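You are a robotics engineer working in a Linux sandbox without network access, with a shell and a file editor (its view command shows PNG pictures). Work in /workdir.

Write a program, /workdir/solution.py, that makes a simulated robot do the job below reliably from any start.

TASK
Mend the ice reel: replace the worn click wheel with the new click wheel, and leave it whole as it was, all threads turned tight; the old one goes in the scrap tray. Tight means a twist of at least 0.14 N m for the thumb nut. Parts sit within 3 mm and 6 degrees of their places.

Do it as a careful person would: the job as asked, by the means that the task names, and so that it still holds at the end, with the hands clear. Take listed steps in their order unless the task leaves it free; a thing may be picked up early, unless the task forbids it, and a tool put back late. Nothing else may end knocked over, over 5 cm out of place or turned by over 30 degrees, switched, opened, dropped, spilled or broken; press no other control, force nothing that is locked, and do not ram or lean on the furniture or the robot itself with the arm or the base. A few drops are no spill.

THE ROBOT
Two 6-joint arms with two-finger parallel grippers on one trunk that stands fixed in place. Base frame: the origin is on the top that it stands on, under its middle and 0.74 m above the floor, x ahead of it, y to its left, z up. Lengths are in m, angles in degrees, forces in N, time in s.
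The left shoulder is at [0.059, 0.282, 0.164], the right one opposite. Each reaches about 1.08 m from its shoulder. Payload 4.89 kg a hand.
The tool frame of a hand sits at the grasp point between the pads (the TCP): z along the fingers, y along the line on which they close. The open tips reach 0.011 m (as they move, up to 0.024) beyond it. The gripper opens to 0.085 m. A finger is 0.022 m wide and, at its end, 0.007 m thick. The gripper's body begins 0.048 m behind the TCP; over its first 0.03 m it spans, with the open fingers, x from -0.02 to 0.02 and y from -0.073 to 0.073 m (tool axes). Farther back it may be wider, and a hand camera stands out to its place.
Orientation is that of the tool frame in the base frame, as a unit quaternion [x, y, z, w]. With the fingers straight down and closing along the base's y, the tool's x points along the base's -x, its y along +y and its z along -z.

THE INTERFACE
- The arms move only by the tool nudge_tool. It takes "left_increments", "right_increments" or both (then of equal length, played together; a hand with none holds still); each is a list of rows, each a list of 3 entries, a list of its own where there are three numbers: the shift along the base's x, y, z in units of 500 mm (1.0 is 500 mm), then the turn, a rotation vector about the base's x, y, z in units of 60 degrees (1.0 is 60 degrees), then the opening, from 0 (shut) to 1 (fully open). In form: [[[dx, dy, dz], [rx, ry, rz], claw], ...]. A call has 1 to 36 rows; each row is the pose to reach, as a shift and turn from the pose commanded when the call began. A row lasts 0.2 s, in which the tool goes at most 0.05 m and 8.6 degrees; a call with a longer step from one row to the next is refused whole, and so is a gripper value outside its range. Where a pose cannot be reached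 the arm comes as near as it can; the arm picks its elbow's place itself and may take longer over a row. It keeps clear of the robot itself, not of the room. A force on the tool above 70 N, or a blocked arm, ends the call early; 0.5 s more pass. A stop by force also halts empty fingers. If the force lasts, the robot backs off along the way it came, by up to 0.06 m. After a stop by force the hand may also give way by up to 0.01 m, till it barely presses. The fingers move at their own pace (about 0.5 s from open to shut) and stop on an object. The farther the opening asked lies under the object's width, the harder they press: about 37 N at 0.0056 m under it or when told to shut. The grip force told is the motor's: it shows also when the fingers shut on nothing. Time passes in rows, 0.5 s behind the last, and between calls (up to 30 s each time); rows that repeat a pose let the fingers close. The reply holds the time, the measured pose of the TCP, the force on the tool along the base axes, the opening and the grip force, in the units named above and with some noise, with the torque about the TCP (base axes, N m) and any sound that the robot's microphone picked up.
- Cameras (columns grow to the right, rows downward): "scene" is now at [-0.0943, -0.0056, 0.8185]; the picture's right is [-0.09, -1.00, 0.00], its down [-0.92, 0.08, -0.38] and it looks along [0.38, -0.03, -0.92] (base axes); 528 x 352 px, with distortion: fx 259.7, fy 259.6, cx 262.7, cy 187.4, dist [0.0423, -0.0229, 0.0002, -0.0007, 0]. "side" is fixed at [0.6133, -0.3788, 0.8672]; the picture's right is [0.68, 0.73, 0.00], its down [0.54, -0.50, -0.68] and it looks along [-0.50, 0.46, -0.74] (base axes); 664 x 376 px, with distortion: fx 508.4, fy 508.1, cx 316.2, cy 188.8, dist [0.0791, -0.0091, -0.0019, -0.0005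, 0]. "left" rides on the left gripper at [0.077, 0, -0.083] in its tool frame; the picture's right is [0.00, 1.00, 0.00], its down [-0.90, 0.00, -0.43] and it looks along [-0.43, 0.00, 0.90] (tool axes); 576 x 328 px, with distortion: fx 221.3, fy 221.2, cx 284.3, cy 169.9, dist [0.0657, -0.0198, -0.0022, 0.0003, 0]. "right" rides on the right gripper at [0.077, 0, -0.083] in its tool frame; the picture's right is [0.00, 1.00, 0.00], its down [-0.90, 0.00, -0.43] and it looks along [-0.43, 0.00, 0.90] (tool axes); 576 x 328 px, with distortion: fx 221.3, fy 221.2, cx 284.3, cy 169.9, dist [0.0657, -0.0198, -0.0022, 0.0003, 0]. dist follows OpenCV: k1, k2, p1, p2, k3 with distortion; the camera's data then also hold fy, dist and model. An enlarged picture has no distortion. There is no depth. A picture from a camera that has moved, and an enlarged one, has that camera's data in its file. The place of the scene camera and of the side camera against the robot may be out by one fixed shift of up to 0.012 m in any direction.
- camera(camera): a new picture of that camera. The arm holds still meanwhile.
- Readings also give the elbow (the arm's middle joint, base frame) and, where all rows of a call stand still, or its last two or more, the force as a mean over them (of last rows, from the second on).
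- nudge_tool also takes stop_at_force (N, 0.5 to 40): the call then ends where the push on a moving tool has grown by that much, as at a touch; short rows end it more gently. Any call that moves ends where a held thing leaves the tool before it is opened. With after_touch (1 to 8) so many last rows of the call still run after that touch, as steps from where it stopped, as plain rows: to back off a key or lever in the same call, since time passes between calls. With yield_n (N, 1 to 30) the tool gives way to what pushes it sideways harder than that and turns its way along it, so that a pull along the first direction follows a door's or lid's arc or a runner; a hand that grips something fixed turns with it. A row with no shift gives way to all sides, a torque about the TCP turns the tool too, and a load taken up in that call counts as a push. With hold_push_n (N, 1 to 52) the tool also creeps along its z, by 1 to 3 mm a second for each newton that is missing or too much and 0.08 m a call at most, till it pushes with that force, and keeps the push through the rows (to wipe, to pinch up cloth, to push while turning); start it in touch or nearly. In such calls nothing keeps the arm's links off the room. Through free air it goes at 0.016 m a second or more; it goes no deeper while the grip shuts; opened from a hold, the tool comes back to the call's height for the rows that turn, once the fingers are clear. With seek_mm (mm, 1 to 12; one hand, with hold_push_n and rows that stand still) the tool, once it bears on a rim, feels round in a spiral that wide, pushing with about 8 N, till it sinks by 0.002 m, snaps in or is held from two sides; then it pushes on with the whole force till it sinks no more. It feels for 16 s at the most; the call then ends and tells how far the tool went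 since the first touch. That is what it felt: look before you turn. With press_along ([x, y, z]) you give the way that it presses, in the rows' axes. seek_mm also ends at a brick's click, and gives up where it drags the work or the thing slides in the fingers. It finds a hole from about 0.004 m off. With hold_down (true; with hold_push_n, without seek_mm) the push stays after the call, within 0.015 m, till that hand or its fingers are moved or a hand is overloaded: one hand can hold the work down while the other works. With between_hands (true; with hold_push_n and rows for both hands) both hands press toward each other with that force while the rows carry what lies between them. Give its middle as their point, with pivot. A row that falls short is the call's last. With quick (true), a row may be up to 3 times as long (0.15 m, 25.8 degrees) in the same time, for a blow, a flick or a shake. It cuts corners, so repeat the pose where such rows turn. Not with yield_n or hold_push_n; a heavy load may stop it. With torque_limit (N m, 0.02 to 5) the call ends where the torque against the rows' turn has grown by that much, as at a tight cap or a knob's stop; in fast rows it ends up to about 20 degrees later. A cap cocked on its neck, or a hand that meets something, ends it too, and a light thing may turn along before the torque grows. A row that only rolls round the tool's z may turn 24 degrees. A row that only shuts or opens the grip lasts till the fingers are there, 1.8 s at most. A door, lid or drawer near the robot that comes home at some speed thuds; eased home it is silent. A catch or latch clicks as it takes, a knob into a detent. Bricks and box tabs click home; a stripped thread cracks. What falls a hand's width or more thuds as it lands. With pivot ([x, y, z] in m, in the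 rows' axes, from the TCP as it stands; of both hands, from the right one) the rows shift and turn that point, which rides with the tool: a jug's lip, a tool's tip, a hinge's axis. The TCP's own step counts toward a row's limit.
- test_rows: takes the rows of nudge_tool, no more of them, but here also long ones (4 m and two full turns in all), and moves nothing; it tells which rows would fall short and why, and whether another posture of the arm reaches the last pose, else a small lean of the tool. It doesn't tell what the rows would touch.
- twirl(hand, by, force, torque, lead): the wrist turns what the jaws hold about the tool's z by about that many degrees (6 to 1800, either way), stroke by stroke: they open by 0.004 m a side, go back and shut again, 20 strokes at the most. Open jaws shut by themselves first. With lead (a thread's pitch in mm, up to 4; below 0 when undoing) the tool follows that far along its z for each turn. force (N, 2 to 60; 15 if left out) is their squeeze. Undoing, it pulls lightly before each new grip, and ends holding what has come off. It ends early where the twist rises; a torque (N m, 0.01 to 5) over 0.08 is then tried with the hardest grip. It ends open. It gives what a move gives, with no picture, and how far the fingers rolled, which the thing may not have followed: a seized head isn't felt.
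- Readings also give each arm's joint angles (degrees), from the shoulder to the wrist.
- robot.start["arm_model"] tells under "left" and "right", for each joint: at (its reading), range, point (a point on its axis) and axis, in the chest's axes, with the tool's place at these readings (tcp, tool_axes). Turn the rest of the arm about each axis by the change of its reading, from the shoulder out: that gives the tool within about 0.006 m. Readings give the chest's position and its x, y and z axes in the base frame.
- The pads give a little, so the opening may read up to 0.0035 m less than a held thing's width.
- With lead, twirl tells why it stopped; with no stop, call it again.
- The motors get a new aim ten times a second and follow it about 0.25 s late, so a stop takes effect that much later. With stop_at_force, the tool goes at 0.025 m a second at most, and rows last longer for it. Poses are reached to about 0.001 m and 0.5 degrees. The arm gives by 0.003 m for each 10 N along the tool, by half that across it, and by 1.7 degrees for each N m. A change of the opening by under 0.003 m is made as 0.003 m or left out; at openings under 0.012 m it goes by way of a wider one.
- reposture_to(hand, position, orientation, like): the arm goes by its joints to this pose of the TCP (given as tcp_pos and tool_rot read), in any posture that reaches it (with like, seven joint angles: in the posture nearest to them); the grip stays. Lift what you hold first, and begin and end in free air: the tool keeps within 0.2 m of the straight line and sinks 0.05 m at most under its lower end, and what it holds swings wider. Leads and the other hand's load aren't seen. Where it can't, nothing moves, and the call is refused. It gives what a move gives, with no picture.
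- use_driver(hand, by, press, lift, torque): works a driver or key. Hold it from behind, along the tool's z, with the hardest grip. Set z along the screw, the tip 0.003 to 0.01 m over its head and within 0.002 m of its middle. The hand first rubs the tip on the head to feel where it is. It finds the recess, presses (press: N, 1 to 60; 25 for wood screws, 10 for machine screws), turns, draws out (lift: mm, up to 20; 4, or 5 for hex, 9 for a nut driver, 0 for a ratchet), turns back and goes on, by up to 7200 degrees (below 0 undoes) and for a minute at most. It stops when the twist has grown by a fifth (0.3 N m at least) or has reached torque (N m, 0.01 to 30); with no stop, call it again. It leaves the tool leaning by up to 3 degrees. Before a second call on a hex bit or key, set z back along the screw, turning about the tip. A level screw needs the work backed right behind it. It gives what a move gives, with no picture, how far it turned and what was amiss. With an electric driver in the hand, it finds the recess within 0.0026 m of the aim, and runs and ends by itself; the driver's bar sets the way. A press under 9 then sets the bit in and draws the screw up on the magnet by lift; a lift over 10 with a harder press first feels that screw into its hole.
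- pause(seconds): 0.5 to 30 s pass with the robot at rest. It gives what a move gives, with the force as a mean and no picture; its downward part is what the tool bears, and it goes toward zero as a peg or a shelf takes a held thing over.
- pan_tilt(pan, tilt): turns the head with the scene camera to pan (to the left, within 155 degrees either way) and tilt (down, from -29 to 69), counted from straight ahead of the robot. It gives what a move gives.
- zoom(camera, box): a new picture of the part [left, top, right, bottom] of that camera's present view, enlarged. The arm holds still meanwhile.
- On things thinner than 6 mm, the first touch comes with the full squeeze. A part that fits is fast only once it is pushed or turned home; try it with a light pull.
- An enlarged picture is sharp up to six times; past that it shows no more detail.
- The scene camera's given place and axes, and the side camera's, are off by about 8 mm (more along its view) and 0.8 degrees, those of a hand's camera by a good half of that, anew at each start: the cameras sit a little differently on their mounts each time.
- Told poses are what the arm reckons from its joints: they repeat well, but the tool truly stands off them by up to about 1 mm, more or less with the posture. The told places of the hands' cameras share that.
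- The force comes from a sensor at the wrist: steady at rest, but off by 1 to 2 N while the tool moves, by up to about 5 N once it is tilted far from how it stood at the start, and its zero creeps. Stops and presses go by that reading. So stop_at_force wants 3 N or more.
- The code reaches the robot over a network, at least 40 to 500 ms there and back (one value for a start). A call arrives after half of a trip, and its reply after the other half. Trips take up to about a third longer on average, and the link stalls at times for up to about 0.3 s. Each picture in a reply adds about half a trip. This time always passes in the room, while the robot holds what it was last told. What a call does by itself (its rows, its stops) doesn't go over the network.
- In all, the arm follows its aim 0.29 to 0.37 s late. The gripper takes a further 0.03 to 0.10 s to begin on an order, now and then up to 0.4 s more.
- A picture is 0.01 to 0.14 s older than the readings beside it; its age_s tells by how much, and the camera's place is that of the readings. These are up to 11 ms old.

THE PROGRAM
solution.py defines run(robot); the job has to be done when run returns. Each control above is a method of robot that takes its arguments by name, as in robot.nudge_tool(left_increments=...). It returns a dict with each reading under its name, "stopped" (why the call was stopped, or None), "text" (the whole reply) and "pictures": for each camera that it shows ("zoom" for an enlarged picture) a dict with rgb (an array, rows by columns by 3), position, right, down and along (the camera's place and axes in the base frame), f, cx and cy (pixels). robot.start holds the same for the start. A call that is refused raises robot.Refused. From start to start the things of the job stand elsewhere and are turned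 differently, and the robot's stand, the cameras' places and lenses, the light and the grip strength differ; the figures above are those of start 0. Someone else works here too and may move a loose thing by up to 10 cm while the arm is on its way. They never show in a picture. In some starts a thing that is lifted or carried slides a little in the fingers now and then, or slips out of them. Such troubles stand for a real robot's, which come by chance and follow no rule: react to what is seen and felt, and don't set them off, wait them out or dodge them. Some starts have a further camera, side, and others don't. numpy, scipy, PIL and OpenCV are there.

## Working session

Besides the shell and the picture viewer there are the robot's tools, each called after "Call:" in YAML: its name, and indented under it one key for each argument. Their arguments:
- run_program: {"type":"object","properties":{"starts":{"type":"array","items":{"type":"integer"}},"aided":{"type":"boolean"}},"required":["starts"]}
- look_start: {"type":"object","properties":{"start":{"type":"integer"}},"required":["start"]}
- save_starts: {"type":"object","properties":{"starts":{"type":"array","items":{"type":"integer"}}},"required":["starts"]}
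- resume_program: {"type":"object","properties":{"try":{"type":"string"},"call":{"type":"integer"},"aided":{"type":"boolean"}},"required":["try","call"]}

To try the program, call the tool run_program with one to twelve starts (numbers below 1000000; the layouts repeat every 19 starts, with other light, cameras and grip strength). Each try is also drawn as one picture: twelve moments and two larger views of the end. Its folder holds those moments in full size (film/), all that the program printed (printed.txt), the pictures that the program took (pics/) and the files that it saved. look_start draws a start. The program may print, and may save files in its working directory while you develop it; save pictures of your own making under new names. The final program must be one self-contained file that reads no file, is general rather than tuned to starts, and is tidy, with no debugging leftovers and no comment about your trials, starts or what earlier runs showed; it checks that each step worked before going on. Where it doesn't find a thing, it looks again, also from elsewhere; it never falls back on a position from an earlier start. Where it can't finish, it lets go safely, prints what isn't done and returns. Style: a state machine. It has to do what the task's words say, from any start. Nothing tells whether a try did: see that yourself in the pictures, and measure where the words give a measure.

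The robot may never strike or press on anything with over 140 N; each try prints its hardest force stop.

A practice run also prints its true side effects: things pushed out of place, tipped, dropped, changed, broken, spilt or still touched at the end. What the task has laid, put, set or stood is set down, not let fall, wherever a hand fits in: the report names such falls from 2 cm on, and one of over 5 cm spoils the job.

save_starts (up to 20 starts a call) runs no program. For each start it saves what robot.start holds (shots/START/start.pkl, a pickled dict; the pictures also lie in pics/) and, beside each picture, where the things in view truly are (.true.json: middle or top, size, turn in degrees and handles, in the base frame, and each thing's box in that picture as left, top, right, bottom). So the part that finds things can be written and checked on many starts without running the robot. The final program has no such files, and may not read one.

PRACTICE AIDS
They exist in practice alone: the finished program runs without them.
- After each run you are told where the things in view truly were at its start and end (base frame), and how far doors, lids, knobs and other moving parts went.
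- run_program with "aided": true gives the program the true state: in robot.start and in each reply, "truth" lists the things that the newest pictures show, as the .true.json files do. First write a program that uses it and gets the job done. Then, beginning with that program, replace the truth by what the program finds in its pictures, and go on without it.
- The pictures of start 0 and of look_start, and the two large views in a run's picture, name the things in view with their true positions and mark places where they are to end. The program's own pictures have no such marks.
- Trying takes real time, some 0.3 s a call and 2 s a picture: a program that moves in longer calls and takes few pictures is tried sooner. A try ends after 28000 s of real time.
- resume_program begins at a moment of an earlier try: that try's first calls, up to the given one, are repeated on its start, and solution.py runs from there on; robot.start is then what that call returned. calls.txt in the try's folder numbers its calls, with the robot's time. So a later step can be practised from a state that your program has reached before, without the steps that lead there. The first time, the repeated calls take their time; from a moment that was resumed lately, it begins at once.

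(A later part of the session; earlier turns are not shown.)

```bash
            block = box_distance(p, (*-TRAY_HALF, 0), (*TRAY_HALF, TRAY_RIM))
            gaps.append(np.maximum(block, hollow) - 0.002)
        for part in self.parts:
            if part is but or part.foot is None or part.place is Place.HAND:
                continue
            top = part.foot[2] + part.height
            if part.place is not Place.SPINDLE:
                extra = KNOB_HEIGHT if part.tone == "orange" else 0.0
                gaps.append(post_distance(points, part.foot, part.radius, top + extra))
                continue
            gap = post_distance(points, part.foot, part.radius, top)
            gaps.append(np.where(points[:, 2] < top, gap, np.maximum(gap, 0.02)))
            if part.tone == "orange":
                knob = part.foot + KNOB_ORBIT * heading(self.knob)
                gaps.append(post_distance(points, knob, KNOB_RADIUS, top + KNOB_HEIGHT))
        return np.min(gaps, axis=0)

    def in_tray(self, point):
        return self.tray is not None and np.all(np.abs(local(point, self.tray)[:2]) < TRAY_HALF)

EOF
cat > src/d_job.py <<'EOF'

# ------------------------------------------------------------------------------------------------
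# The job
# ------------------------------------------------------------------------------------------------

HIGH = 0.40                 # height of the TCP over everything on the table
TRAVEL = 0.15               # ... and over all but the leaflet
HOVER = 0.06                # from where a part is sighted, over its grip
PARKED = (160.0, 0.45)      # azimuth (outward) and reach of the arm that does not work
TIP_GAP = 0.0015            # between the finger tips and what a part stands on
NUT_TIP_GAP = 0.0035        # ... so that they pass over the crank knob while the nut turns
AIM_TWIST = 0.21            # N m
TRIES = 8                   # for each step
LOOKOUTS = ((0.30, -0.12, 0), (0.30, 0.12, 0), (0.36, -0.30, 0),
            (0.24, -0.15, 90), (0.26, 0.05, -90), (0.42, -0.20, -60))


class State(enum.Enum):
    SURVEY = enum.auto()
    CALIBRATE = enum.auto()
    NEXT_STEP = enum.auto()
    UNSCREW = enum.auto()
    LOCATE = enum.auto()
    GRASP = enum.auto()
    SET_ASIDE = enum.auto()
    SCRAP = enum.auto()
    FIT = enum.auto()
    START_THREAD = enum.auto()
    TIGHTEN = enum.auto()
    INSPECT = enum.auto()
    RECOVER = enum.auto()
    GIVE_UP = enum.auto()
    DONE = enum.auto()


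class Job:
    """The state machine. Each state is a method of its name that gives the next state."""

    def __init__(self, robot):
        self.robot = robot
        readings = dict(robot.start)
        self.arms = [Arm(robot, readings, side) for side in ("right", "left")]
        self.arm = None                     # the one at work
        self.parts = self.nut, self.collar, self.spool, self.worn, self.new = make_parts()
        self.room = Room(self.parts)
        self.steps = [(self.nut, Place.TABLE), (self.collar, Place.TABLE),
                      (self.spool, Place.TABLE), (self.worn, Place.TRAY),
                      (self.new, Place.SPINDLE), (self.spool, Place.SPINDLE),
                      (self.collar, Place.SPINDLE), (self.nut, Place.SPINDLE)]
        self.held = None                    # the held part's foot, in the tool frame
        self.threaded = True                # the nut is on its thread
        self.turned = 0.0                   # how far the nut has been turned on again
        self.tight = False
        self.troubles = 0

    @property
    def part(self):
        return self.steps[0][0]

    @property
    def goal(self):
        return self.steps[0][1]

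    def run(self):
        state = State.SURVEY
        while state is not State.DONE:
            try:
                state = getattr(self, state.name.lower())()
            except (Trouble, self.robot.Refused) as trouble:
                print(f"{state.name.lower()}: {trouble}")
                self.troubles += 1
                if state is State.GIVE_UP:
                    return
                state = State.RECOVER if self.troubles < TRIES else State.GIVE_UP

    # Planning

    def parked(self, arm):
        return arm.swung(-arm.handed * PARKED[0], PARKED[1], HIGH)

    def clearance(self, arm, pose, opening, but=None):
        """The least gap that the arm and its load leave at a pose; below 0 it can't be there."""
        links = arm.links(pose)
        if links is None:
            return -1.0
        near, forearm, wrist = links
        rotation = attitude(pose)
        hand = hand_spheres(opening)
        hand[:, :3] = pose[:3] + rotation.apply(hand[:, :3])
        moving = np.vstack([hand, wrist, forearm])
        margin = np.where(moving[:, 3] > 0, moving[:, 3] + 0.006, 0)
        other = next(a for a in self.arms if a is not arm)
        return min((self.room.distance(moving[:, :3], but) - margin).min(),
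                   sphere_gap(np.vstack([hand, wrist]), near) - 0.008,
                   sphere_gap(moving, other.links(self.parked(other))[0]) - 0.008)

    def rank(self, arm, poses, opening, but=None):
        """The poses that can be reached from above, with their merits, best first."""
        ranked = []
        for pose in poses:
            gap = 1.0
            for rise in (0.0, 0.015, HOVER, max(TRAVEL - pose[2], HOVER)):
                if gap > 0:
                    gap = min(gap, self.clearance(arm, at_height(pose, pose[2] + rise), opening, but))
            if gap > 0:
                twist = abs(pose[3] - arm.azimuth(pose))
                ranked.append((min(gap, 0.018) - 0.0009 * abs(pose[4]) - 1e-5 * twist, pose))
        return sorted(ranked, key=lambda entry: -entry[0])

    def route(self, pose, then=()):
        """Waypoints up, across and down to a pose, from which the arm can go on; or None."""
        arm = self.arm
        opening = float(arm.read("grip_width"))
        middle = np.array([*self.room.rod[:2], 0] if self.room.rod is not None else [0.3, 0, 0])
        for z, detour in itertools.product((TRAVEL, 0.22, 0.33, HIGH), (False, True)):
            start = at_height(arm.pose, max(arm.pose[2], z))
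            end = at_height(pose, max(pose[2], z))
            across = [start, arm.posed(middle + z * UP, (start[3] + end[3]) / 2), end]
            if not detour:
                del across[1]
            path = [a + (b - a) * t for a, b in zip(across, across[1:])
                    for t in np.linspace(0, 1, 16)]
            if (all(self.clearance(arm, p, opening) > 0 for p in path)
                    and arm.can_follow([*across, pose, *then])):
                return [*across, pose]
        return None

    def travel(self, pose):
        waypoints = self.route(pose)
        if waypoints is None:
            raise Trouble("no clear way")
        self.arm.move(*waypoints)

    def approach(self, ranked, above):
        """Goes so far above the best of the ranked poses that the arm really reaches."""
        for _, pose in ranked[:30]:
            waypoints = self.route(at_height(pose, pose[2] + above), [pose])
            if waypoints is not None:
                self.arm.move(*waypoints)
                return pose
        raise Trouble("the place is out of reach")

    def swing(self, arm, azimuth):
        """Raises an arm over everything, draws it in and turns it to point that way."""
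        arm.move(at_height(arm.pose, max(arm.pose[2], HIGH - 0.06)))
        turns = np.linspace(arm.azimuth(arm.pose), azimuth, 12)
        arm.move(*[arm.swung(a, PARKED[1], HIGH) for a in turns], speed=0.24)

    def employ(self, arm):
        """Makes this the arm at work, and swings the other one out of the way."""
        if arm is self.arm:
            return
        for other in self.arms:
            if other is not arm:
                self.swing(other, -other.handed * PARKED[0])
        self.swing(arm, arm.handed * 30.0)
        self.arm = arm

    def best_arm(self, ranking):
        """The arm whose ranked poses are best, with some favour for the one at work."""
        merits = {}
        for arm in self.arms:
            ranked = ranking(arm)
            if ranked:
                merits[arm] = ranked[0][0] + (0.006 if arm is self.arm else 0.0)
        if not merits:
            raise Trouble("neither hand can get there")
        return max(merits, key=merits.get)

    def open_for(self, part):
        return min(2 * part.radius + 0.016, FULL_OPENING)

    def on_axis(self, arm, z):
        return np.array([*arm.axis[:2], z])

    def grips(self, arm, part):
        """Ranked poses in which the fingers stand round a part."""
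        on_spindle = part.place is Place.SPINDLE
        foot = self.on_axis(arm, part.seat) if on_spindle else part.foot
        gap = NUT_TIP_GAP if part is self.nut else TIP_GAP
        poses = []
        for yaw, lean in grid(np.arange(0, 360, 15), [0] if on_spindle else [0, 10, 18, -10, -18]):
            tips = foot + (gap + 0.011 * abs(np.sin(np.radians(lean)))) * UP
            along = attitude([0, 0, 0, yaw, lean]).apply(UP)
            point = tips + 0.004 * (UP + along) - tip_reach(2 * part.radius) * along
            poses.append(arm.posed(point, yaw, lean))
        return self.rank(arm, poses, self.open_for(part), part)

    def holding_at(self, arm, foot, yaw, lean, held=None):
        """The pose that puts the held part's foot there."""
        offset = attitude([0, 0, 0, yaw, lean]).apply(self.held if held is None else held)
        return arm.posed(foot - offset, yaw, lean)

    def tray_poses(self, arm):
        """Ranked poses that put the worn wheel down on the tray's floor."""
        held = self.held
        if held is None:
            held = (tip_reach(2 * self.worn.radius) + TIP_GAP) * UP
        tray = self.room.tray
        poses = []
        for shift, turn, lean in grid([0, -0.012, 0.012], np.arange(0, 360, 30),
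                                      [0, 10, 18, 26, -10, -18, -26]):
            z = TRAY_FLOOR + self.worn.radius * abs(np.sin(np.radians(lean)))
            foot = placed(np.array([[shift, 0, z]]), tray)[0, 0]
            poses.append(self.holding_at(arm, foot, tray[2] + turn, lean, held))
        return self.rank(arm, poses, 2 * self.worn.radius + 0.01, self.worn)

    def free_poses(self, lean):
        """Ranked poses that put the held part down on a free spot of the table near the reel."""
        part, rod = self.part, self.room.rod
        spots = area((0.15, 0.5), (-0.3, 0.3), 0.015)
        free = np.min([self.room.distance(spots + z * UP, part) for z in (0.005, 0.03)], axis=0)
        for arm in self.arms:
            free = np.minimum(free, np.linalg.norm((spots - arm.shoulder)[:, :2], axis=1) - 0.28)
        merit = (np.minimum(free - part.radius, 0.055)
                 - 0.08 * np.linalg.norm(spots[:, :2] - rod[:2], axis=1))
        merit[[self.room.in_tray(spot) for spot in spots]] = -1.0
        ranked = []
        for k in np.argsort(-merit)[:24:3]:
            poses = [self.holding_at(self.arm, spots[k], yaw, lean) for yaw in range(0, 360, 30)]
            ranked += [(m + 0.5 * merit[k], pose)
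                       for m, pose in self.rank(self.arm, poses, self.open_for(part), part)[:3]]
        return sorted(ranked, key=lambda entry: -entry[0])

    # Finding

    def look(self, point=None, half=0.0):
        view = self.arm.look(point, half)
        if self.room.leaflet is not None:
            face = leaflet_face([-1.03, 1.03], [-0.02, 1.02])
            view.hide(placed(face, self.room.leaflet)[0])
        return view

    def sight(self, part, near, within):
        """Looks closely for a part so far round a place; gives its foot and the view, or None."""
        view = self.look(near + part.height * UP, within + part.radius + 0.008)
        poses = area(near[0] + spread(within, 2), near[1] + spread(within, 2), 0.0015)
        fits = [fit_rims(view, part, foot + part.height * UP, 0.006)
                for foot in spot_discs(view, part, near[2], poses, 2)]
        top, _, match = max(fits, key=lambda fit: fit[2], default=(None, None, 0.0))
        if match < (0.13 if part.rims is self.worn.rims else 0.24):
            return None
        return top - part.height * UP, view

    def scan(self, part, view):
        """Looks for a loose part in a whole view, and notes where it lies."""
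        for foot in spot_discs(view, part, 0.0, area(TABLE_X, TABLE_Y, 0.003), 4):
            if self.room.in_tray(foot):
                foot[2] = TRAY_FLOOR
            seen = self.sight(part, foot, 0.008)
            if seen is not None:
                part.foot = seen[0]
                part.place = Place.TRAY if self.room.in_tray(part.foot) else Place.TABLE
                return True
        return False

    def lookouts(self):
        """Whole views from here, and then from one high place after the other."""
        yield self.look()
        for z, (x, y, yaw) in itertools.product((HIGH, 0.24), LOOKOUTS):
            waypoints = self.route(self.arm.posed(np.array([x, y, z]), yaw))
            if waypoints is not None:
                self.arm.move(*waypoints)
                yield self.look()

    def seated(self, part):
        """Whether a part shows on the spindle at its height, seen from straight over it."""
        arm = self.arm
        seat = self.on_axis(arm, part.seat)
        view = self.look(seat + part.height * UP, part.radius + 0.012)
        if not spot_discs(view, part, part.seat, grid([seat[0]], [seat[1]], [0.0]), 1):
            return None
        top, _, match = fit_rims(view, part, seat + part.height * UP, 0.004)
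        there = match > 0.1 and np.linalg.norm((top - seat)[:2]) < 0.0013
        return view if there else None

    def check_hold(self):
        """Measures how the part sits in the fingers; gives its top, its tilt and the view."""
        arm, part = self.arm, self.part
        if arm.read("grip_width") < 2 * part.radius - 0.006:
            raise Trouble(f"the {part.name} is not in the fingers")
        expected = arm.from_tool(self.held) + part.height * UP
        view = arm.look(expected, part.radius + 0.012)
        top, axis, match = fit_rims(view, part, expected, 0.008, deep=0.008, tip=16,
                                    hinge=arm.rotation.apply([0, 1, 0]))
        held = arm.to_tool(top - part.height * axis)
        self.slid = held - self.held
        self.held = held
        return top, np.degrees(np.arccos(axis[2])), view

    # Handling

    def let_go(self, place):
        """Opens the fingers round the part, and rises to where it can be seen."""
        arm, part = self.arm, self.part
        part.foot, part.place = arm.from_tool(self.held), place
        part.foot[2] = {Place.TABLE: 0.0, Place.TRAY: TRAY_FLOOR, Place.SPINDLE: part.seat}[place]
        self.held = None
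        arm.set_opening(2 * part.radius + 0.01)
        arm.move(at_height(arm.pose, max(arm.pose[2] + HOVER, TRAVEL * (place is Place.SPINDLE))),
                 speed=0.1)

    def put_down(self, pose, place):
        """Lowers the held part until it stands, lets go, and looks whether it lies there."""
        arm, part = self.arm, self.part
        if not (arm.feel(pose[2] + 0.004, 0.025) or arm.feel(pose[2] - 0.008, 0.005)):
            raise Trouble(f"the {part.name} found nothing to stand on")
        if arm.tcp[2] > pose[2] + 0.012:
            raise Trouble(f"something is in the way of the {part.name}")
        self.let_go(place)
        seen = self.sight(part, part.foot, 0.02)
        if seen is None:
            part.foot = None
            raise Trouble(f"the {part.name} is not where it was put")
        part.foot = seen[0]

    def over_spindle(self, yaw):
        """Brings the held part just over the spindle; gives its top and the view of it."""
        arm = self.arm
        foot = self.on_axis(arm, SPINDLE_TOP + 0.016)
        self.travel(self.holding_at(arm, foot, yaw, 0.0))
        return self.check_hold()

    def enter(self, yaw, depth):
        """Lowers the held part's bore over the end of the spindle, by so much at least."""
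        arm = self.arm
        level = self.holding_at(arm, self.on_axis(arm, SPINDLE_TOP), yaw, 0.0)
        arm.move(at_height(level, level[2] + 0.004), speed=0.05)
        arm.settle()
        arm.feel(level[2] - 0.008, 0.005, force=6.0)
        if arm.tcp[2] > level[2] - depth:
            arm.play([arm.pose] * 2, hold_push_n=8, seek_mm=4)
            arm.take_stock()
        return level

    # States

    def survey(self):
        """Finds the leaflet, the reel, the tray and the new wheel."""
        room = self.room
        self.employ(self.arms[0])
        self.travel(self.arm.posed(np.array([*LOOKOUTS[0][:2], HIGH]), LOOKOUTS[0][2]))
        for view in self.lookouts():
            if room.leaflet is None:
                room.leaflet = find_leaflet(view)
                view = self.look()
            if room.tray is None:
                room.tray = find_tray(view, TABLE_X, TABLE_Y)
            if room.rod is None:
                self.find_reel(view)
            if self.new.foot is None:
                self.scan(self.new, view)
            if all(thing is not None for thing in (room.leaflet, room.tray, room.rod, self.new.foot)):
                return State.CALIBRATE
        raise Trouble("the reel, the new click wheel or the tray was not found")

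    def find_reel(self, view):
        spool = self.spool
        for foot in spot_discs(view, spool, spool.seat, area(TABLE_X, TABLE_Y, 0.004), 3):
            seen = self.sight(spool, foot, 0.01)
            yaw = None if seen is None else find_rod(view, seen[0])
            if yaw is not None:
                self.room.rod, self.room.knob = np.array([*seen[0][:2], yaw]), yaw
                for part in (self.nut, self.collar, spool, self.worn):
                    part.foot = np.array([*seen[0][:2], part.seat])
                return

    def calibrate(self):
        """Sights the spool from all sides with each hand: that gives its camera and the spindle."""
        for arm in self.arms:
            if arm.axis is not None:
                continue
            self.employ(arm)
            top = np.array([*self.room.rod[:2], self.spool.seat + self.spool.height])
            sightings = []
            for turn, aside, z in ((-135, 0.06, 0.21), (-135, 0, 0.135), (-45, 0, 0.135),
                                   (45, 0, 0.135), (135, 0, 0.135), (135, -0.06, 0.21),
                                   (45, 0, 0.25)):
                yaw = arm.azimuth(top) + turn
                point = top * [1, 1, 0] + aside * heading(yaw + 90) + z * UP
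                pose = arm.posed(point, yaw)
                if self.clearance(arm, pose, FULL_OPENING) <= 0:
                    continue
                if sightings:
                    arm.move(pose)
                else:
                    self.travel(pose)
                picture = arm.look(top, 0.045).picture
                view = View(picture)
                seen, _, match = fit_rims(view, self.spool, top, 0.016, deep=0.012)
                if match > 0.2:
                    sightings.append((picture, view.axes @ (seen - view.position)))
            if len(sightings) < 5:
                raise Trouble("the spool was not seen from enough sides")
            mount, axis, misfit = solve_mount(sightings, top)
            if misfit > 0.0004:
                raise Trouble("the sightings of the spool do not agree")
            arm.mount, arm.axis = mount, axis
            self.room.rod[:2] = axis[:2]
            for part in (self.nut, self.collar, self.spool, self.worn):
                part.foot[:2] = axis[:2]
        self.troubles = 0
        return State.NEXT_STEP

    def next_step(self):
        if any(arm.axis is None for arm in self.arms):
            return State.SURVEY if self.room.rod is None else State.CALIBRATE
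        while self.steps and self.part.place is self.goal and self.part.foot is not None:
            if self.goal is Place.SPINDLE and self.part is self.nut and not self.tight:
                return State.TIGHTEN
            self.steps.pop(0)
            self.troubles = 0
        if not self.steps:
            return State.INSPECT
        if self.part.foot is None:
            return State.LOCATE
        return State.UNSCREW if self.part is self.nut and self.threaded else State.GRASP

    def round_nut(self, yaw, foot_z):
        return self.arm.posed(self.on_axis(
            self.arm, foot_z + NUT_TIP_GAP + tip_reach(2 * self.nut.radius)), yaw)

    def unscrew(self):
        """Twirls the thumb nut off its thread."""
        arm, nut = self.arm, self.nut
        yaw = arm.azimuth(arm.axis)
        pose = self.round_nut(yaw, nut.foot[2])
        arm.set_opening(0.042)
        self.travel(at_height(pose, TRAVEL))
        if arm.feel(pose[2], 0.025):
            raise Trouble("the fingers met something on their way to the thumb nut")
        for _ in range(12):
            arm.move(self.round_nut(yaw, nut.foot[2]))
            reply = arm.twirl(by=-540, lead=-THREAD_PITCH_MM, force=25)
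            nut.foot[2] += abs(reply["fingers rolled"]) / 360 * THREAD_PITCH_MM / 1000
            nut.foot[2] = min(nut.foot[2], SPINDLE_TOP)
            if arm.opening == 0:
                self.threaded, nut.place = False, Place.HAND
                self.held = (tip_reach(2 * nut.radius) + NUT_TIP_GAP) * UP
                return self.lift_off()
        raise Trouble("the thumb nut does not come off")

    def lift_off(self):
        arm = self.arm
        clear = SPINDLE_TOP + 0.004 + self.held[2]
        if arm.pose[2] < clear and arm.feel(clear, 0.02, force=30.0):
            raise Trouble(f"the {self.part.name} does not come off the spindle")
        arm.move(at_height(arm.pose, TRAVEL), speed=0.1)
        self.check_hold()
        return State.SCRAP if self.goal is Place.TRAY else State.SET_ASIDE

    def locate(self):
        """Looks for a part whose place is not known: on the spindle, then all over the table."""
        arm, part = self.arm, self.part
        arm.set_opening(FULL_OPENING)
        self.travel(arm.posed(self.on_axis(arm, TRAVEL), arm.pose[3]))
        if self.seated(part):
            part.foot, part.place = self.on_axis(arm, part.seat), Place.SPINDLE
            return State.NEXT_STEP
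        for view in self.lookouts():
            if self.scan(part, view):
                return State.NEXT_STEP
        raise Trouble(f"the {part.name} was not found")

    def grasp(self):
        """Sights the part from just above, takes it by its rim and lifts it."""
        part = self.part
        on_spindle = part.place is Place.SPINDLE
        if on_spindle and self.goal is Place.TRAY:
            self.employ(self.best_arm(self.tray_poses))
        elif not on_spindle:
            self.employ(self.best_arm(lambda arm: self.grips(arm, part)))
        arm = self.arm
        arm.set_opening(self.open_for(part))
        pose = self.approach(self.grips(arm, part), HOVER)
        if on_spindle:
            view = self.seated(part)
            if view is None:
                raise Trouble(f"the {part.name} does not show on the spindle")
            if part is self.spool:
                self.room.knob = knob_heading(view, self.on_axis(arm, part.seat + part.height))
            foot = self.on_axis(arm, part.seat)
        else:
            seen = self.sight(part, part.foot, 0.025)
            if seen is None:
                part.foot = None
                return State.LOCATE
            foot, shift = seen[0], seen[0] - part.foot
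            part.foot = foot
            if np.linalg.norm(shift) > 0.008:
                return State.GRASP
            pose = pose + np.append(shift, [0, 0])
        arm.move(at_height(pose, pose[2] + part.height + 0.012), speed=0.1)
        if arm.feel(pose[2], 0.02) and arm.tcp[2] > pose[2] + 0.002:
            raise Trouble(f"the fingers met something on their way to the {part.name}")
        self.held = arm.to_tool(foot) * [1, 0, 1]
        if abs(arm.set_opening(0.0) - 2 * part.radius) > 0.005:
            raise Trouble(f"the fingers did not shut on the {part.name}")
        part.place = Place.HAND
        if on_spindle:
            return self.lift_off()
        arm.move(at_height(pose, pose[2] + 0.03), speed=0.05)
        if self.goal is Place.TRAY:
            return State.SCRAP
        if pose[4] != 0 or self.goal is Place.TABLE:
            return State.SET_ASIDE
        return State.START_THREAD if part is self.nut else State.FIT

    def set_aside(self):
        """Stands the held part on a free spot of the table."""
        pose = self.approach(self.free_poses(round(self.arm.pose[4])), 0.035)
        self.put_down(pose, Place.TABLE)
        return State.NEXT_STEP

    def scrap(self):
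        """Lays the worn wheel in the tray, after a look at where the tray stands now."""
        room = self.room
        for _ in range(4):
            pose = self.approach(self.tray_poses(self.arm), 0.13)
            tray = find_tray(self.look(), TABLE_X, TABLE_Y)
            if tray is None:
                raise Trouble("the tray was not found")
            moved = np.linalg.norm((tray - room.tray)[:2]) > 0.006 or abs(
                wrap(tray[2] - room.tray[2], 180)) > 8
            room.tray = tray
            if not moved:
                self.arm.move(at_height(pose, pose[2] + 0.04))
                self.put_down(pose, Place.TRAY)
                return State.NEXT_STEP
        raise Trouble("the tray was not seen twice in one place")

    def fit(self):
        """Slides the held part down the spindle to its seat."""
        arm, part, room = self.arm, self.part, self.room
        yaw = arm.pose[3]
        if part is not self.spool:
            yaw = min((arm.posed(arm.axis, room.rod[2] + turn)[3] for turn in (0, 180)),
                      key=lambda y: abs(y - arm.azimuth(arm.axis)))
        top, tilt, view = self.over_spindle(yaw)
        if tilt > 3:
            return State.SET_ASIDE
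        if part is self.spool:
            knob = knob_heading(view, top)
            if knob is None:
                raise Trouble("the spool's knob does not show")
            yaw = arm.pose[3] + wrap(room.knob - knob)
        elif part is self.new:
            yaw = arm.pose[3] + wrap(room.rod[2] - gap_heading(view, top), 360 / TEETH)
        level = self.enter(yaw, 0.006)
        seat = level[2] - SPINDLE_TOP + part.seat
        if arm.tcp[2] > level[2] - 0.004:
            raise Trouble(f"the {part.name} does not go over the spindle")
        if arm.pose[2] > seat + 0.003:
            arm.feel(seat + 0.003, 0.015, force=8.0)
        arm.feel(seat - 0.004, 0.005, force=6.0)
        if arm.tcp[2] > seat + 0.003:
            raise Trouble(f"the {part.name} sticks on the spindle")
        self.let_go(Place.SPINDLE)
        if not self.seated(part):
            part.foot = None
            raise Trouble(f"the {part.name} is not on its seat")
        return State.NEXT_STEP

    def start_thread(self):
        """Sets the nut on the spindle and gives it a first turn without letting go."""
        arm, nut = self.arm, self.nut
        yaw = arm.azimuth(arm.axis) + 150
        _, tilt, _ = self.over_spindle(yaw)
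        if tilt > 3:
            return State.SET_ASIDE
        self.enter(yaw, 0.001)
        foot = self.on_axis(arm, arm.from_tool(self.held)[2])
        turn = [self.holding_at(arm, foot, yaw - a, 0.0) for a in np.arange(7.5, 301, 7.5)]
        arm.play(turn, hold_push_n=5, torque_limit=0.12)
        arm.take_stock()
        self.turned = yaw - arm.pose[3]
        if not arm.feel(arm.pose[2] + 0.005, 0.004):
            raise Trouble("the thumb nut has not taken its thread")
        self.threaded, nut.place, self.held = True, Place.SPINDLE, None
        nut.foot = self.on_axis(arm, SPINDLE_TOP - 0.003)
        arm.set_opening(0.042)
        return State.TIGHTEN

    def tighten(self):
        """Runs the nut down, then turns it on in small steps until the measured twist is enough."""
        arm, nut = self.arm, self.nut
        yaw = arm.azimuth(arm.axis)
        for _ in range(10):
            arm.move(self.round_nut(yaw, nut.foot[2]))
            reply = arm.twirl(by=720, lead=THREAD_PITCH_MM, force=25, torque=0.17)
            self.turned += reply["fingers rolled"]
            nut.foot[2] = max(nut.foot[2] - reply["fingers rolled"] / 360 * THREAD_PITCH_MM / 1000,
                              nut.seat)
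            if reply["stopped"]:
                break
        arm.move(self.round_nut(yaw + 60, nut.foot[2]))
        arm.settle()
        arm.play([arm.pose] * 5)
        slack = arm.read("torque")[2]
        arm.set_opening(0.0)
        twist = 0.0
        for _ in range(60):
            step = 0.6 if twist > 0.1 else 1.5
            arm.play([arm.pose - [0, 0, 0, step, 0]] * 5)
            twist = arm.read("torque")[2] - slack
            if twist >= AIM_TWIST:
                break
        arm.set_opening(0.042)
        arm.move(at_height(arm.pose, TRAVEL), speed=0.1)
        if twist < AIM_TWIST or not self.seated(nut):
            raise Trouble("the thumb nut is not tight on its seat")
        print(f"The thumb nut is tight: {twist:.2f} N m.")
        self.tight = True
        return State.NEXT_STEP

    def inspect(self):
        self.swing(self.arm, self.arm.handed * 10.0)
        print("The reel is mended.")
        return State.DONE

    def recover(self):
        """After trouble: gets clear, and takes stock of what the hand still holds."""
        arm = self.arm
        arm.take_stock()
        if self.held is not None and arm.read("grip_width") > 2 * self.part.radius - 0.006 \
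                and self.part.place is Place.HAND:
            arm.move(at_height(arm.pose, max(arm.pose[2], TRAVEL)), speed=0.05)
            return State.SET_ASIDE
        if self.held is not None:
            self.held, self.part.foot, self.part.place = None, None, Place.TABLE
        arm.set_opening(self.open_for(self.part))
        arm.move(at_height(arm.pose, max(arm.pose[2], TRAVEL)), speed=0.05)
        return State.NEXT_STEP

    def give_up(self):
        for part, goal in self.steps:
            print(f"Not done: the {part.name} is not on the {goal.name.lower()}.")
        return State.DONE


def run(robot):
    Job(robot).run()
EOF
cat > dev/hook.py <<'EOF'

# ---- development logging only ----
import pickle as _pk, time as _tm, traceback as _tb
_LOG = []
_S = {'n': 0, 'truth': None, 'clock': 0, 'job': None}
np.set_printoptions(precision=4, suppress=True, linewidth=200)
_NAMES = {'thumb nut':'thumb nut','drag collar':'drag collar','spool':'reel spool','worn click wheel':'worn click wheel','new click wheel':'new click wheel'}
def _true(name):
    for t in _S['truth'] or []:
        if t['name'] == _NAMES.get(name, name) and ('centre' in t or name == 'scrap tray'):
            return (t.get('centre', t.get('top')), t['yaw'], t.get('tilt'))
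class _Spy:
    def __init__(s, r): s._r = r; s.start = r.start; s.Refused = r.Refused
    def __getattr__(s, name):
        f = getattr(s._r, name)
        def g(**k):
            r = f(**k)
            if 'truth' in r and r['pictures']: _S['truth'] = r['truth']
            if 'clock' in r: _S['clock'] = r['clock']
            for p in r['pictures'].values():
                _S['n'] += 1; p['n'] = _S['n']
            extra = ' | '.join(l for l in r['text'].split('\n') if not l.startswith(('left_','right_','chest','head','clock','left joints','right joints')))
            side = 'left' if 'left_increments' in k or k.get('hand') == 'left' else 'right'
            opts = {a: b for a, b in k.items() if not a.endswith('increments')}
            if name == 'test_rows':
                if 'short' in extra: print('      test_rows', extra[:150])
            elif name not in ('camera', 'zoom'):
                if extra or opts or _S.get('verbose'):
                    print(f"      {_S['clock']} {name} {opts} p {r[side+'_tcp_pos']} F {r[side+'_ft_force']} Tz {r[side+'_torque'][2]} w {r[side+'_grip_width']} :", extra.replace('the force on the tool changed by as much as was asked; the commanded pose now lies on the row\'s line, as far along as the tool got', 'touch')[:260])
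            return r
        return g
def _wrapfn(name, show):
    f = globals()[name]
    def g(view, *a, **k):
        r = f(view, *a, **k)
        a2 = [x.name if isinstance(x, Part) else (x if np.size(x) < 20 else None) for x in a]
        part = next((x for x in a if isinstance(x, Part)), None)
        _LOG.append(dict(fn=name, n=view.picture.get('n'), pos=view.position, axes=view.axes, a=a2, k=k, r=r, truth=_S['truth'], state=_S.get('state')))
        if show: print(f"    {name} #{view.picture.get('n')}", show(r, part))
        return r
    globals()[name] = g
_wrapfn('fit_rims', lambda r, p: f"{p.name} mid {r[0]-r[1]*p.height/2} tilt {np.degrees(np.arccos(min(1,r[1][2]))):.1f} m {r[2]:.2f} true {_true(p.name)}")
_wrapfn('spot_discs', None)
_wrapfn('find_tray', lambda r, p: f"{r} true {_true('scrap tray')}")
_wrapfn('find_leaflet', lambda r, p: f"{r} true {_true('reel leaflet')}")
_wrapfn('find_rod', lambda r, p: r)
_wrapfn('knob_heading', lambda r, p: f"{r} true {_true('spool')}")
_wrapfn('gap_heading', lambda r, p: f"{r} true {_true('new click wheel')}")
_sm = solve_mount
def solve_mount(*a):
    r = _sm(*a); print('    mount', r[0], 'axis', r[1], f'misfit {r[2]*1000:.2f}'); return r
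def _wrapstate(name):
    f = getattr(Job, name)
    def g(self):
        _S['state'] = name; _S['verbose'] = name == 'tighten'
        if name != 'next_step': print(f"== {_S['clock']} {name} {self.steps[0][0].name if self.steps else ''} [{self.arm.side if self.arm else ''}] real {_tm.time()-_S['t0']:.0f}")
        return f(self)
    setattr(Job, name, g)
for _s in State:
    if _s is not State.DONE: _wrapstate(_s.name.lower())
_ap = Job.approach
def _approach(self, ranked, above):
    r = _ap(self, ranked, above); print('    approach', self.arm.side, r, 'of', len(ranked), f'merit {ranked[0][0]:.4f}'); return r
Job.approach = _approach
_ch = Job.check_hold
def _check(self, *a, **k):
    before = self.held.copy(); r = _ch(self, *a, **k); print('    hold mm', np.round(before*1000,1), '->', np.round(self.held*1000,1), 'w', self.arm.read('grip_width')); return r
Job.check_hold = _check
def run(robot):
    _S['t0'] = _tm.time(); _S['truth'] = robot.start.get('truth')
    try:
        Job(_Spy(robot)).run()
    finally:
        print('end real', round(_tm.time()-_S['t0']), 'pictures', _S['n'])
        _pk.dump(_LOG, open('log.pkl', 'wb'))
EOF
cat > build.sh <<'EOF'
#!/bin/sh
cd /workdir
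cat src/a_model.py src/b_vision.py src/c_arm.py src/d_job.py > solution.py
[ "$1" = dev ] && cat dev/hook.py >> solution.py
python3 -m py_compile solution.py && wc -l solution.py
EOF
chmod +x build.sh; ./build.sh dev; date
```

```text
1428 solution.py
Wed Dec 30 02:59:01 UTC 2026
```

Call:
run_program:
  starts: [2]
  aided: true

```text
start 2: the program ran to its end; ended at 897 s after 290 calls; force stops 0; side effects: none; picture: runs/010_start2/film.png
truly, at the start (base frame, m): new click wheel middle [0.304, 0.008, 0.005], turned 97.0 degrees; reel spool middle [0.23, 0.02, 0.069], turned -90.0 degrees; drag collar middle [0.23, 0.02, 0.079], turned -90.0 degrees; thumb nut middle [0.23, 0.02, 0.093], turned -90.0 degrees; scrap tray top [0.22, -0.32, 0.004], turned -90.0 degrees; reel leaflet middle [0.487, 0.073, 0.133], turned -81.0 degrees; lake window left casement middle [0.819, -0.031, 0.648], turned to 0.0 degrees (shut 0.0, open 60.0); scrap tray middle [0.22, -0.32, 0.012], turned -90.0 degrees
truly, at the end (base frame, m): new click wheel middle [0.23, 0.02, 0.047], turned 32.0 degrees; reel spool middle [0.23, 0.02, 0.069], turned -91.0 degrees; drag collar middle [0.23, 0.02, 0.079], turned -91.0 degrees; thumb nut middle [0.23, 0.02, 0.093], turned 55.0 degrees; reel leaflet middle [0.487, 0.073, 0.133], turned -81.0 degrees
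truly, parts that move: lake window left casement turns from 0 (shut) to 60 (open) degrees: 0 at the start, 0 to 0 on the way, 0 at the end; tackle window right casement turns from 0 (shut) to 60 (open) degrees: 0 at the start, 0 to 0 on the way, 0 at the end
easured one
      714.6 nudge_tool {'hold_push_n': 5, 'torque_limit': 0.12} p [0.2306, 0.0196, 0.1188] F [-3.2, -5.1, 3.5] Tz 0.03 w 0.0272 : 
      719.4 nudge_tool {'hold_push_n': 5, 'torque_limit': 0.12} p [0.2292, 0.0204, 0.1179] F [-4.2, 3.0, 5.3] Tz 0.04 w 0.0269 : 
      721.4 nudge_tool {'stop_at_force': 5.0} p [0.2291, 0.0204, 0.1179] F [-0.5, 0.4, -0.9] Tz -0.01 w 0.0269 : stopped in row 6 (left hand): touch
== 723.4 tighten thumb nut [left] real 692
      728.2 nudge_tool {} p [0.2314, 0.0212, 0.1177] F [0.3, 0.2, -0.2] Tz 0.0 w 0.0416 : 
      780.6 twirl {'hand': 'left', 'by': 720, 'lead': 1.0, 'force': 25, 'torque': 0.17} p [0.2299, 0.02, 0.116] F [0.3, 0.5, -0.3] Tz 0.0 w 0.0406 : fingers rolled: 720.0 | strokes: 6
      781.8 nudge_tool {} p [0.2301, 0.0214, 0.1161] F [0.3, -0.4, -0.2] Tz -0.02 w 0.0406 : 
      833.3 twirl {'hand': 'left', 'by': 720, 'lead': 1.0, 'force': 25, 'torque': 0.17} p [0.2303, 0.0198, 0.1126] F [0.0, 0.2, 0.1] Tz 0.01 w 0.0406 : fingers rolled: 720.0 | strokes: 6
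      834.5 nudge_tool {} p [0.2295, 0.0212, 0.1148] F [-0.1, 0.1, -0.3] Tz -0.02 w 0.0406 : 
      872.2 twirl {'hand': 'left', 'by': 720, 'lead': 1.0, 'force': 25, 'torque': 0.17} p [0.2298, 0.0204, 0.1129] F [0.3, 0.2, 0.3] Tz 0.0 w 0.0403 : fingers rolled: 405.0 | strokes: 5 | stopped: the twist at the wrist rose to the torque asked for
      875.3 nudge_tool {} p [0.2299, 0.0209, 0.1127] F [0.1, 0.0, 0.0] Tz -0.01 w 0.0403 : 
      876.5 nudge_tool {} p [0.2312, 0.0216, 0.1139] F [0.1, -0.1, -0.2] Tz 0.02 w 0.0403 : 
      877.7 nudge_tool {} p [0.2302, 0.0218, 0.1129] F [0.2, -0.3, -0.3] Tz 0.02 w 0.0403 : 
      878.9 nudge_tool {} p [0.231, 0.0205, 0.1127] F [0.3, 0.0, 0.1] Tz 0.0 w 0.0403 : 
      880.1 nudge_tool {} p [0.2299, 0.0205, 0.1129] F [0.0, 0.3, 0.3] Tz 0.0 w 0.0403 : 
      882.0 nudge_tool {} p [0.2299, 0.0205, 0.1129] F [0.2, 0.0, 0.0] Tz 0.01 w 0.0403 : 
      884.0 nudge_tool {} p [0.2302, 0.0203, 0.1133] F [-0.1, -4.0, 0.1] Tz 0.03 w 0.0275 : 
      885.8 nudge_tool {} p [0.2302, 0.0203, 0.1133] F [-0.8, -4.3, -0.4] Tz 0.24 w 0.0275 : 
      888.2 nudge_tool {} p [0.2302, 0.0202, 0.1133] F [0.8, 0.1, -0.3] Tz 0.0 w 0.0422 : 
      889.6 nudge_tool {} p [0.2304, 0.0211, 0.1498] F [0.9, 0.5, -0.3] Tz 0.0 w 0.0422 : 
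    fit_rims #56 thumb nut mid [0.2303 0.0211 0.093 ] tilt 0.0 m 0.49 true ([0.23, 0.02, 0.093], 55.0, 0)
The thumb nut is tight: 0.23 N m.
== 889.6 inspect  [left] real 835
The reel is mended.
end real 840 pictures 56
```

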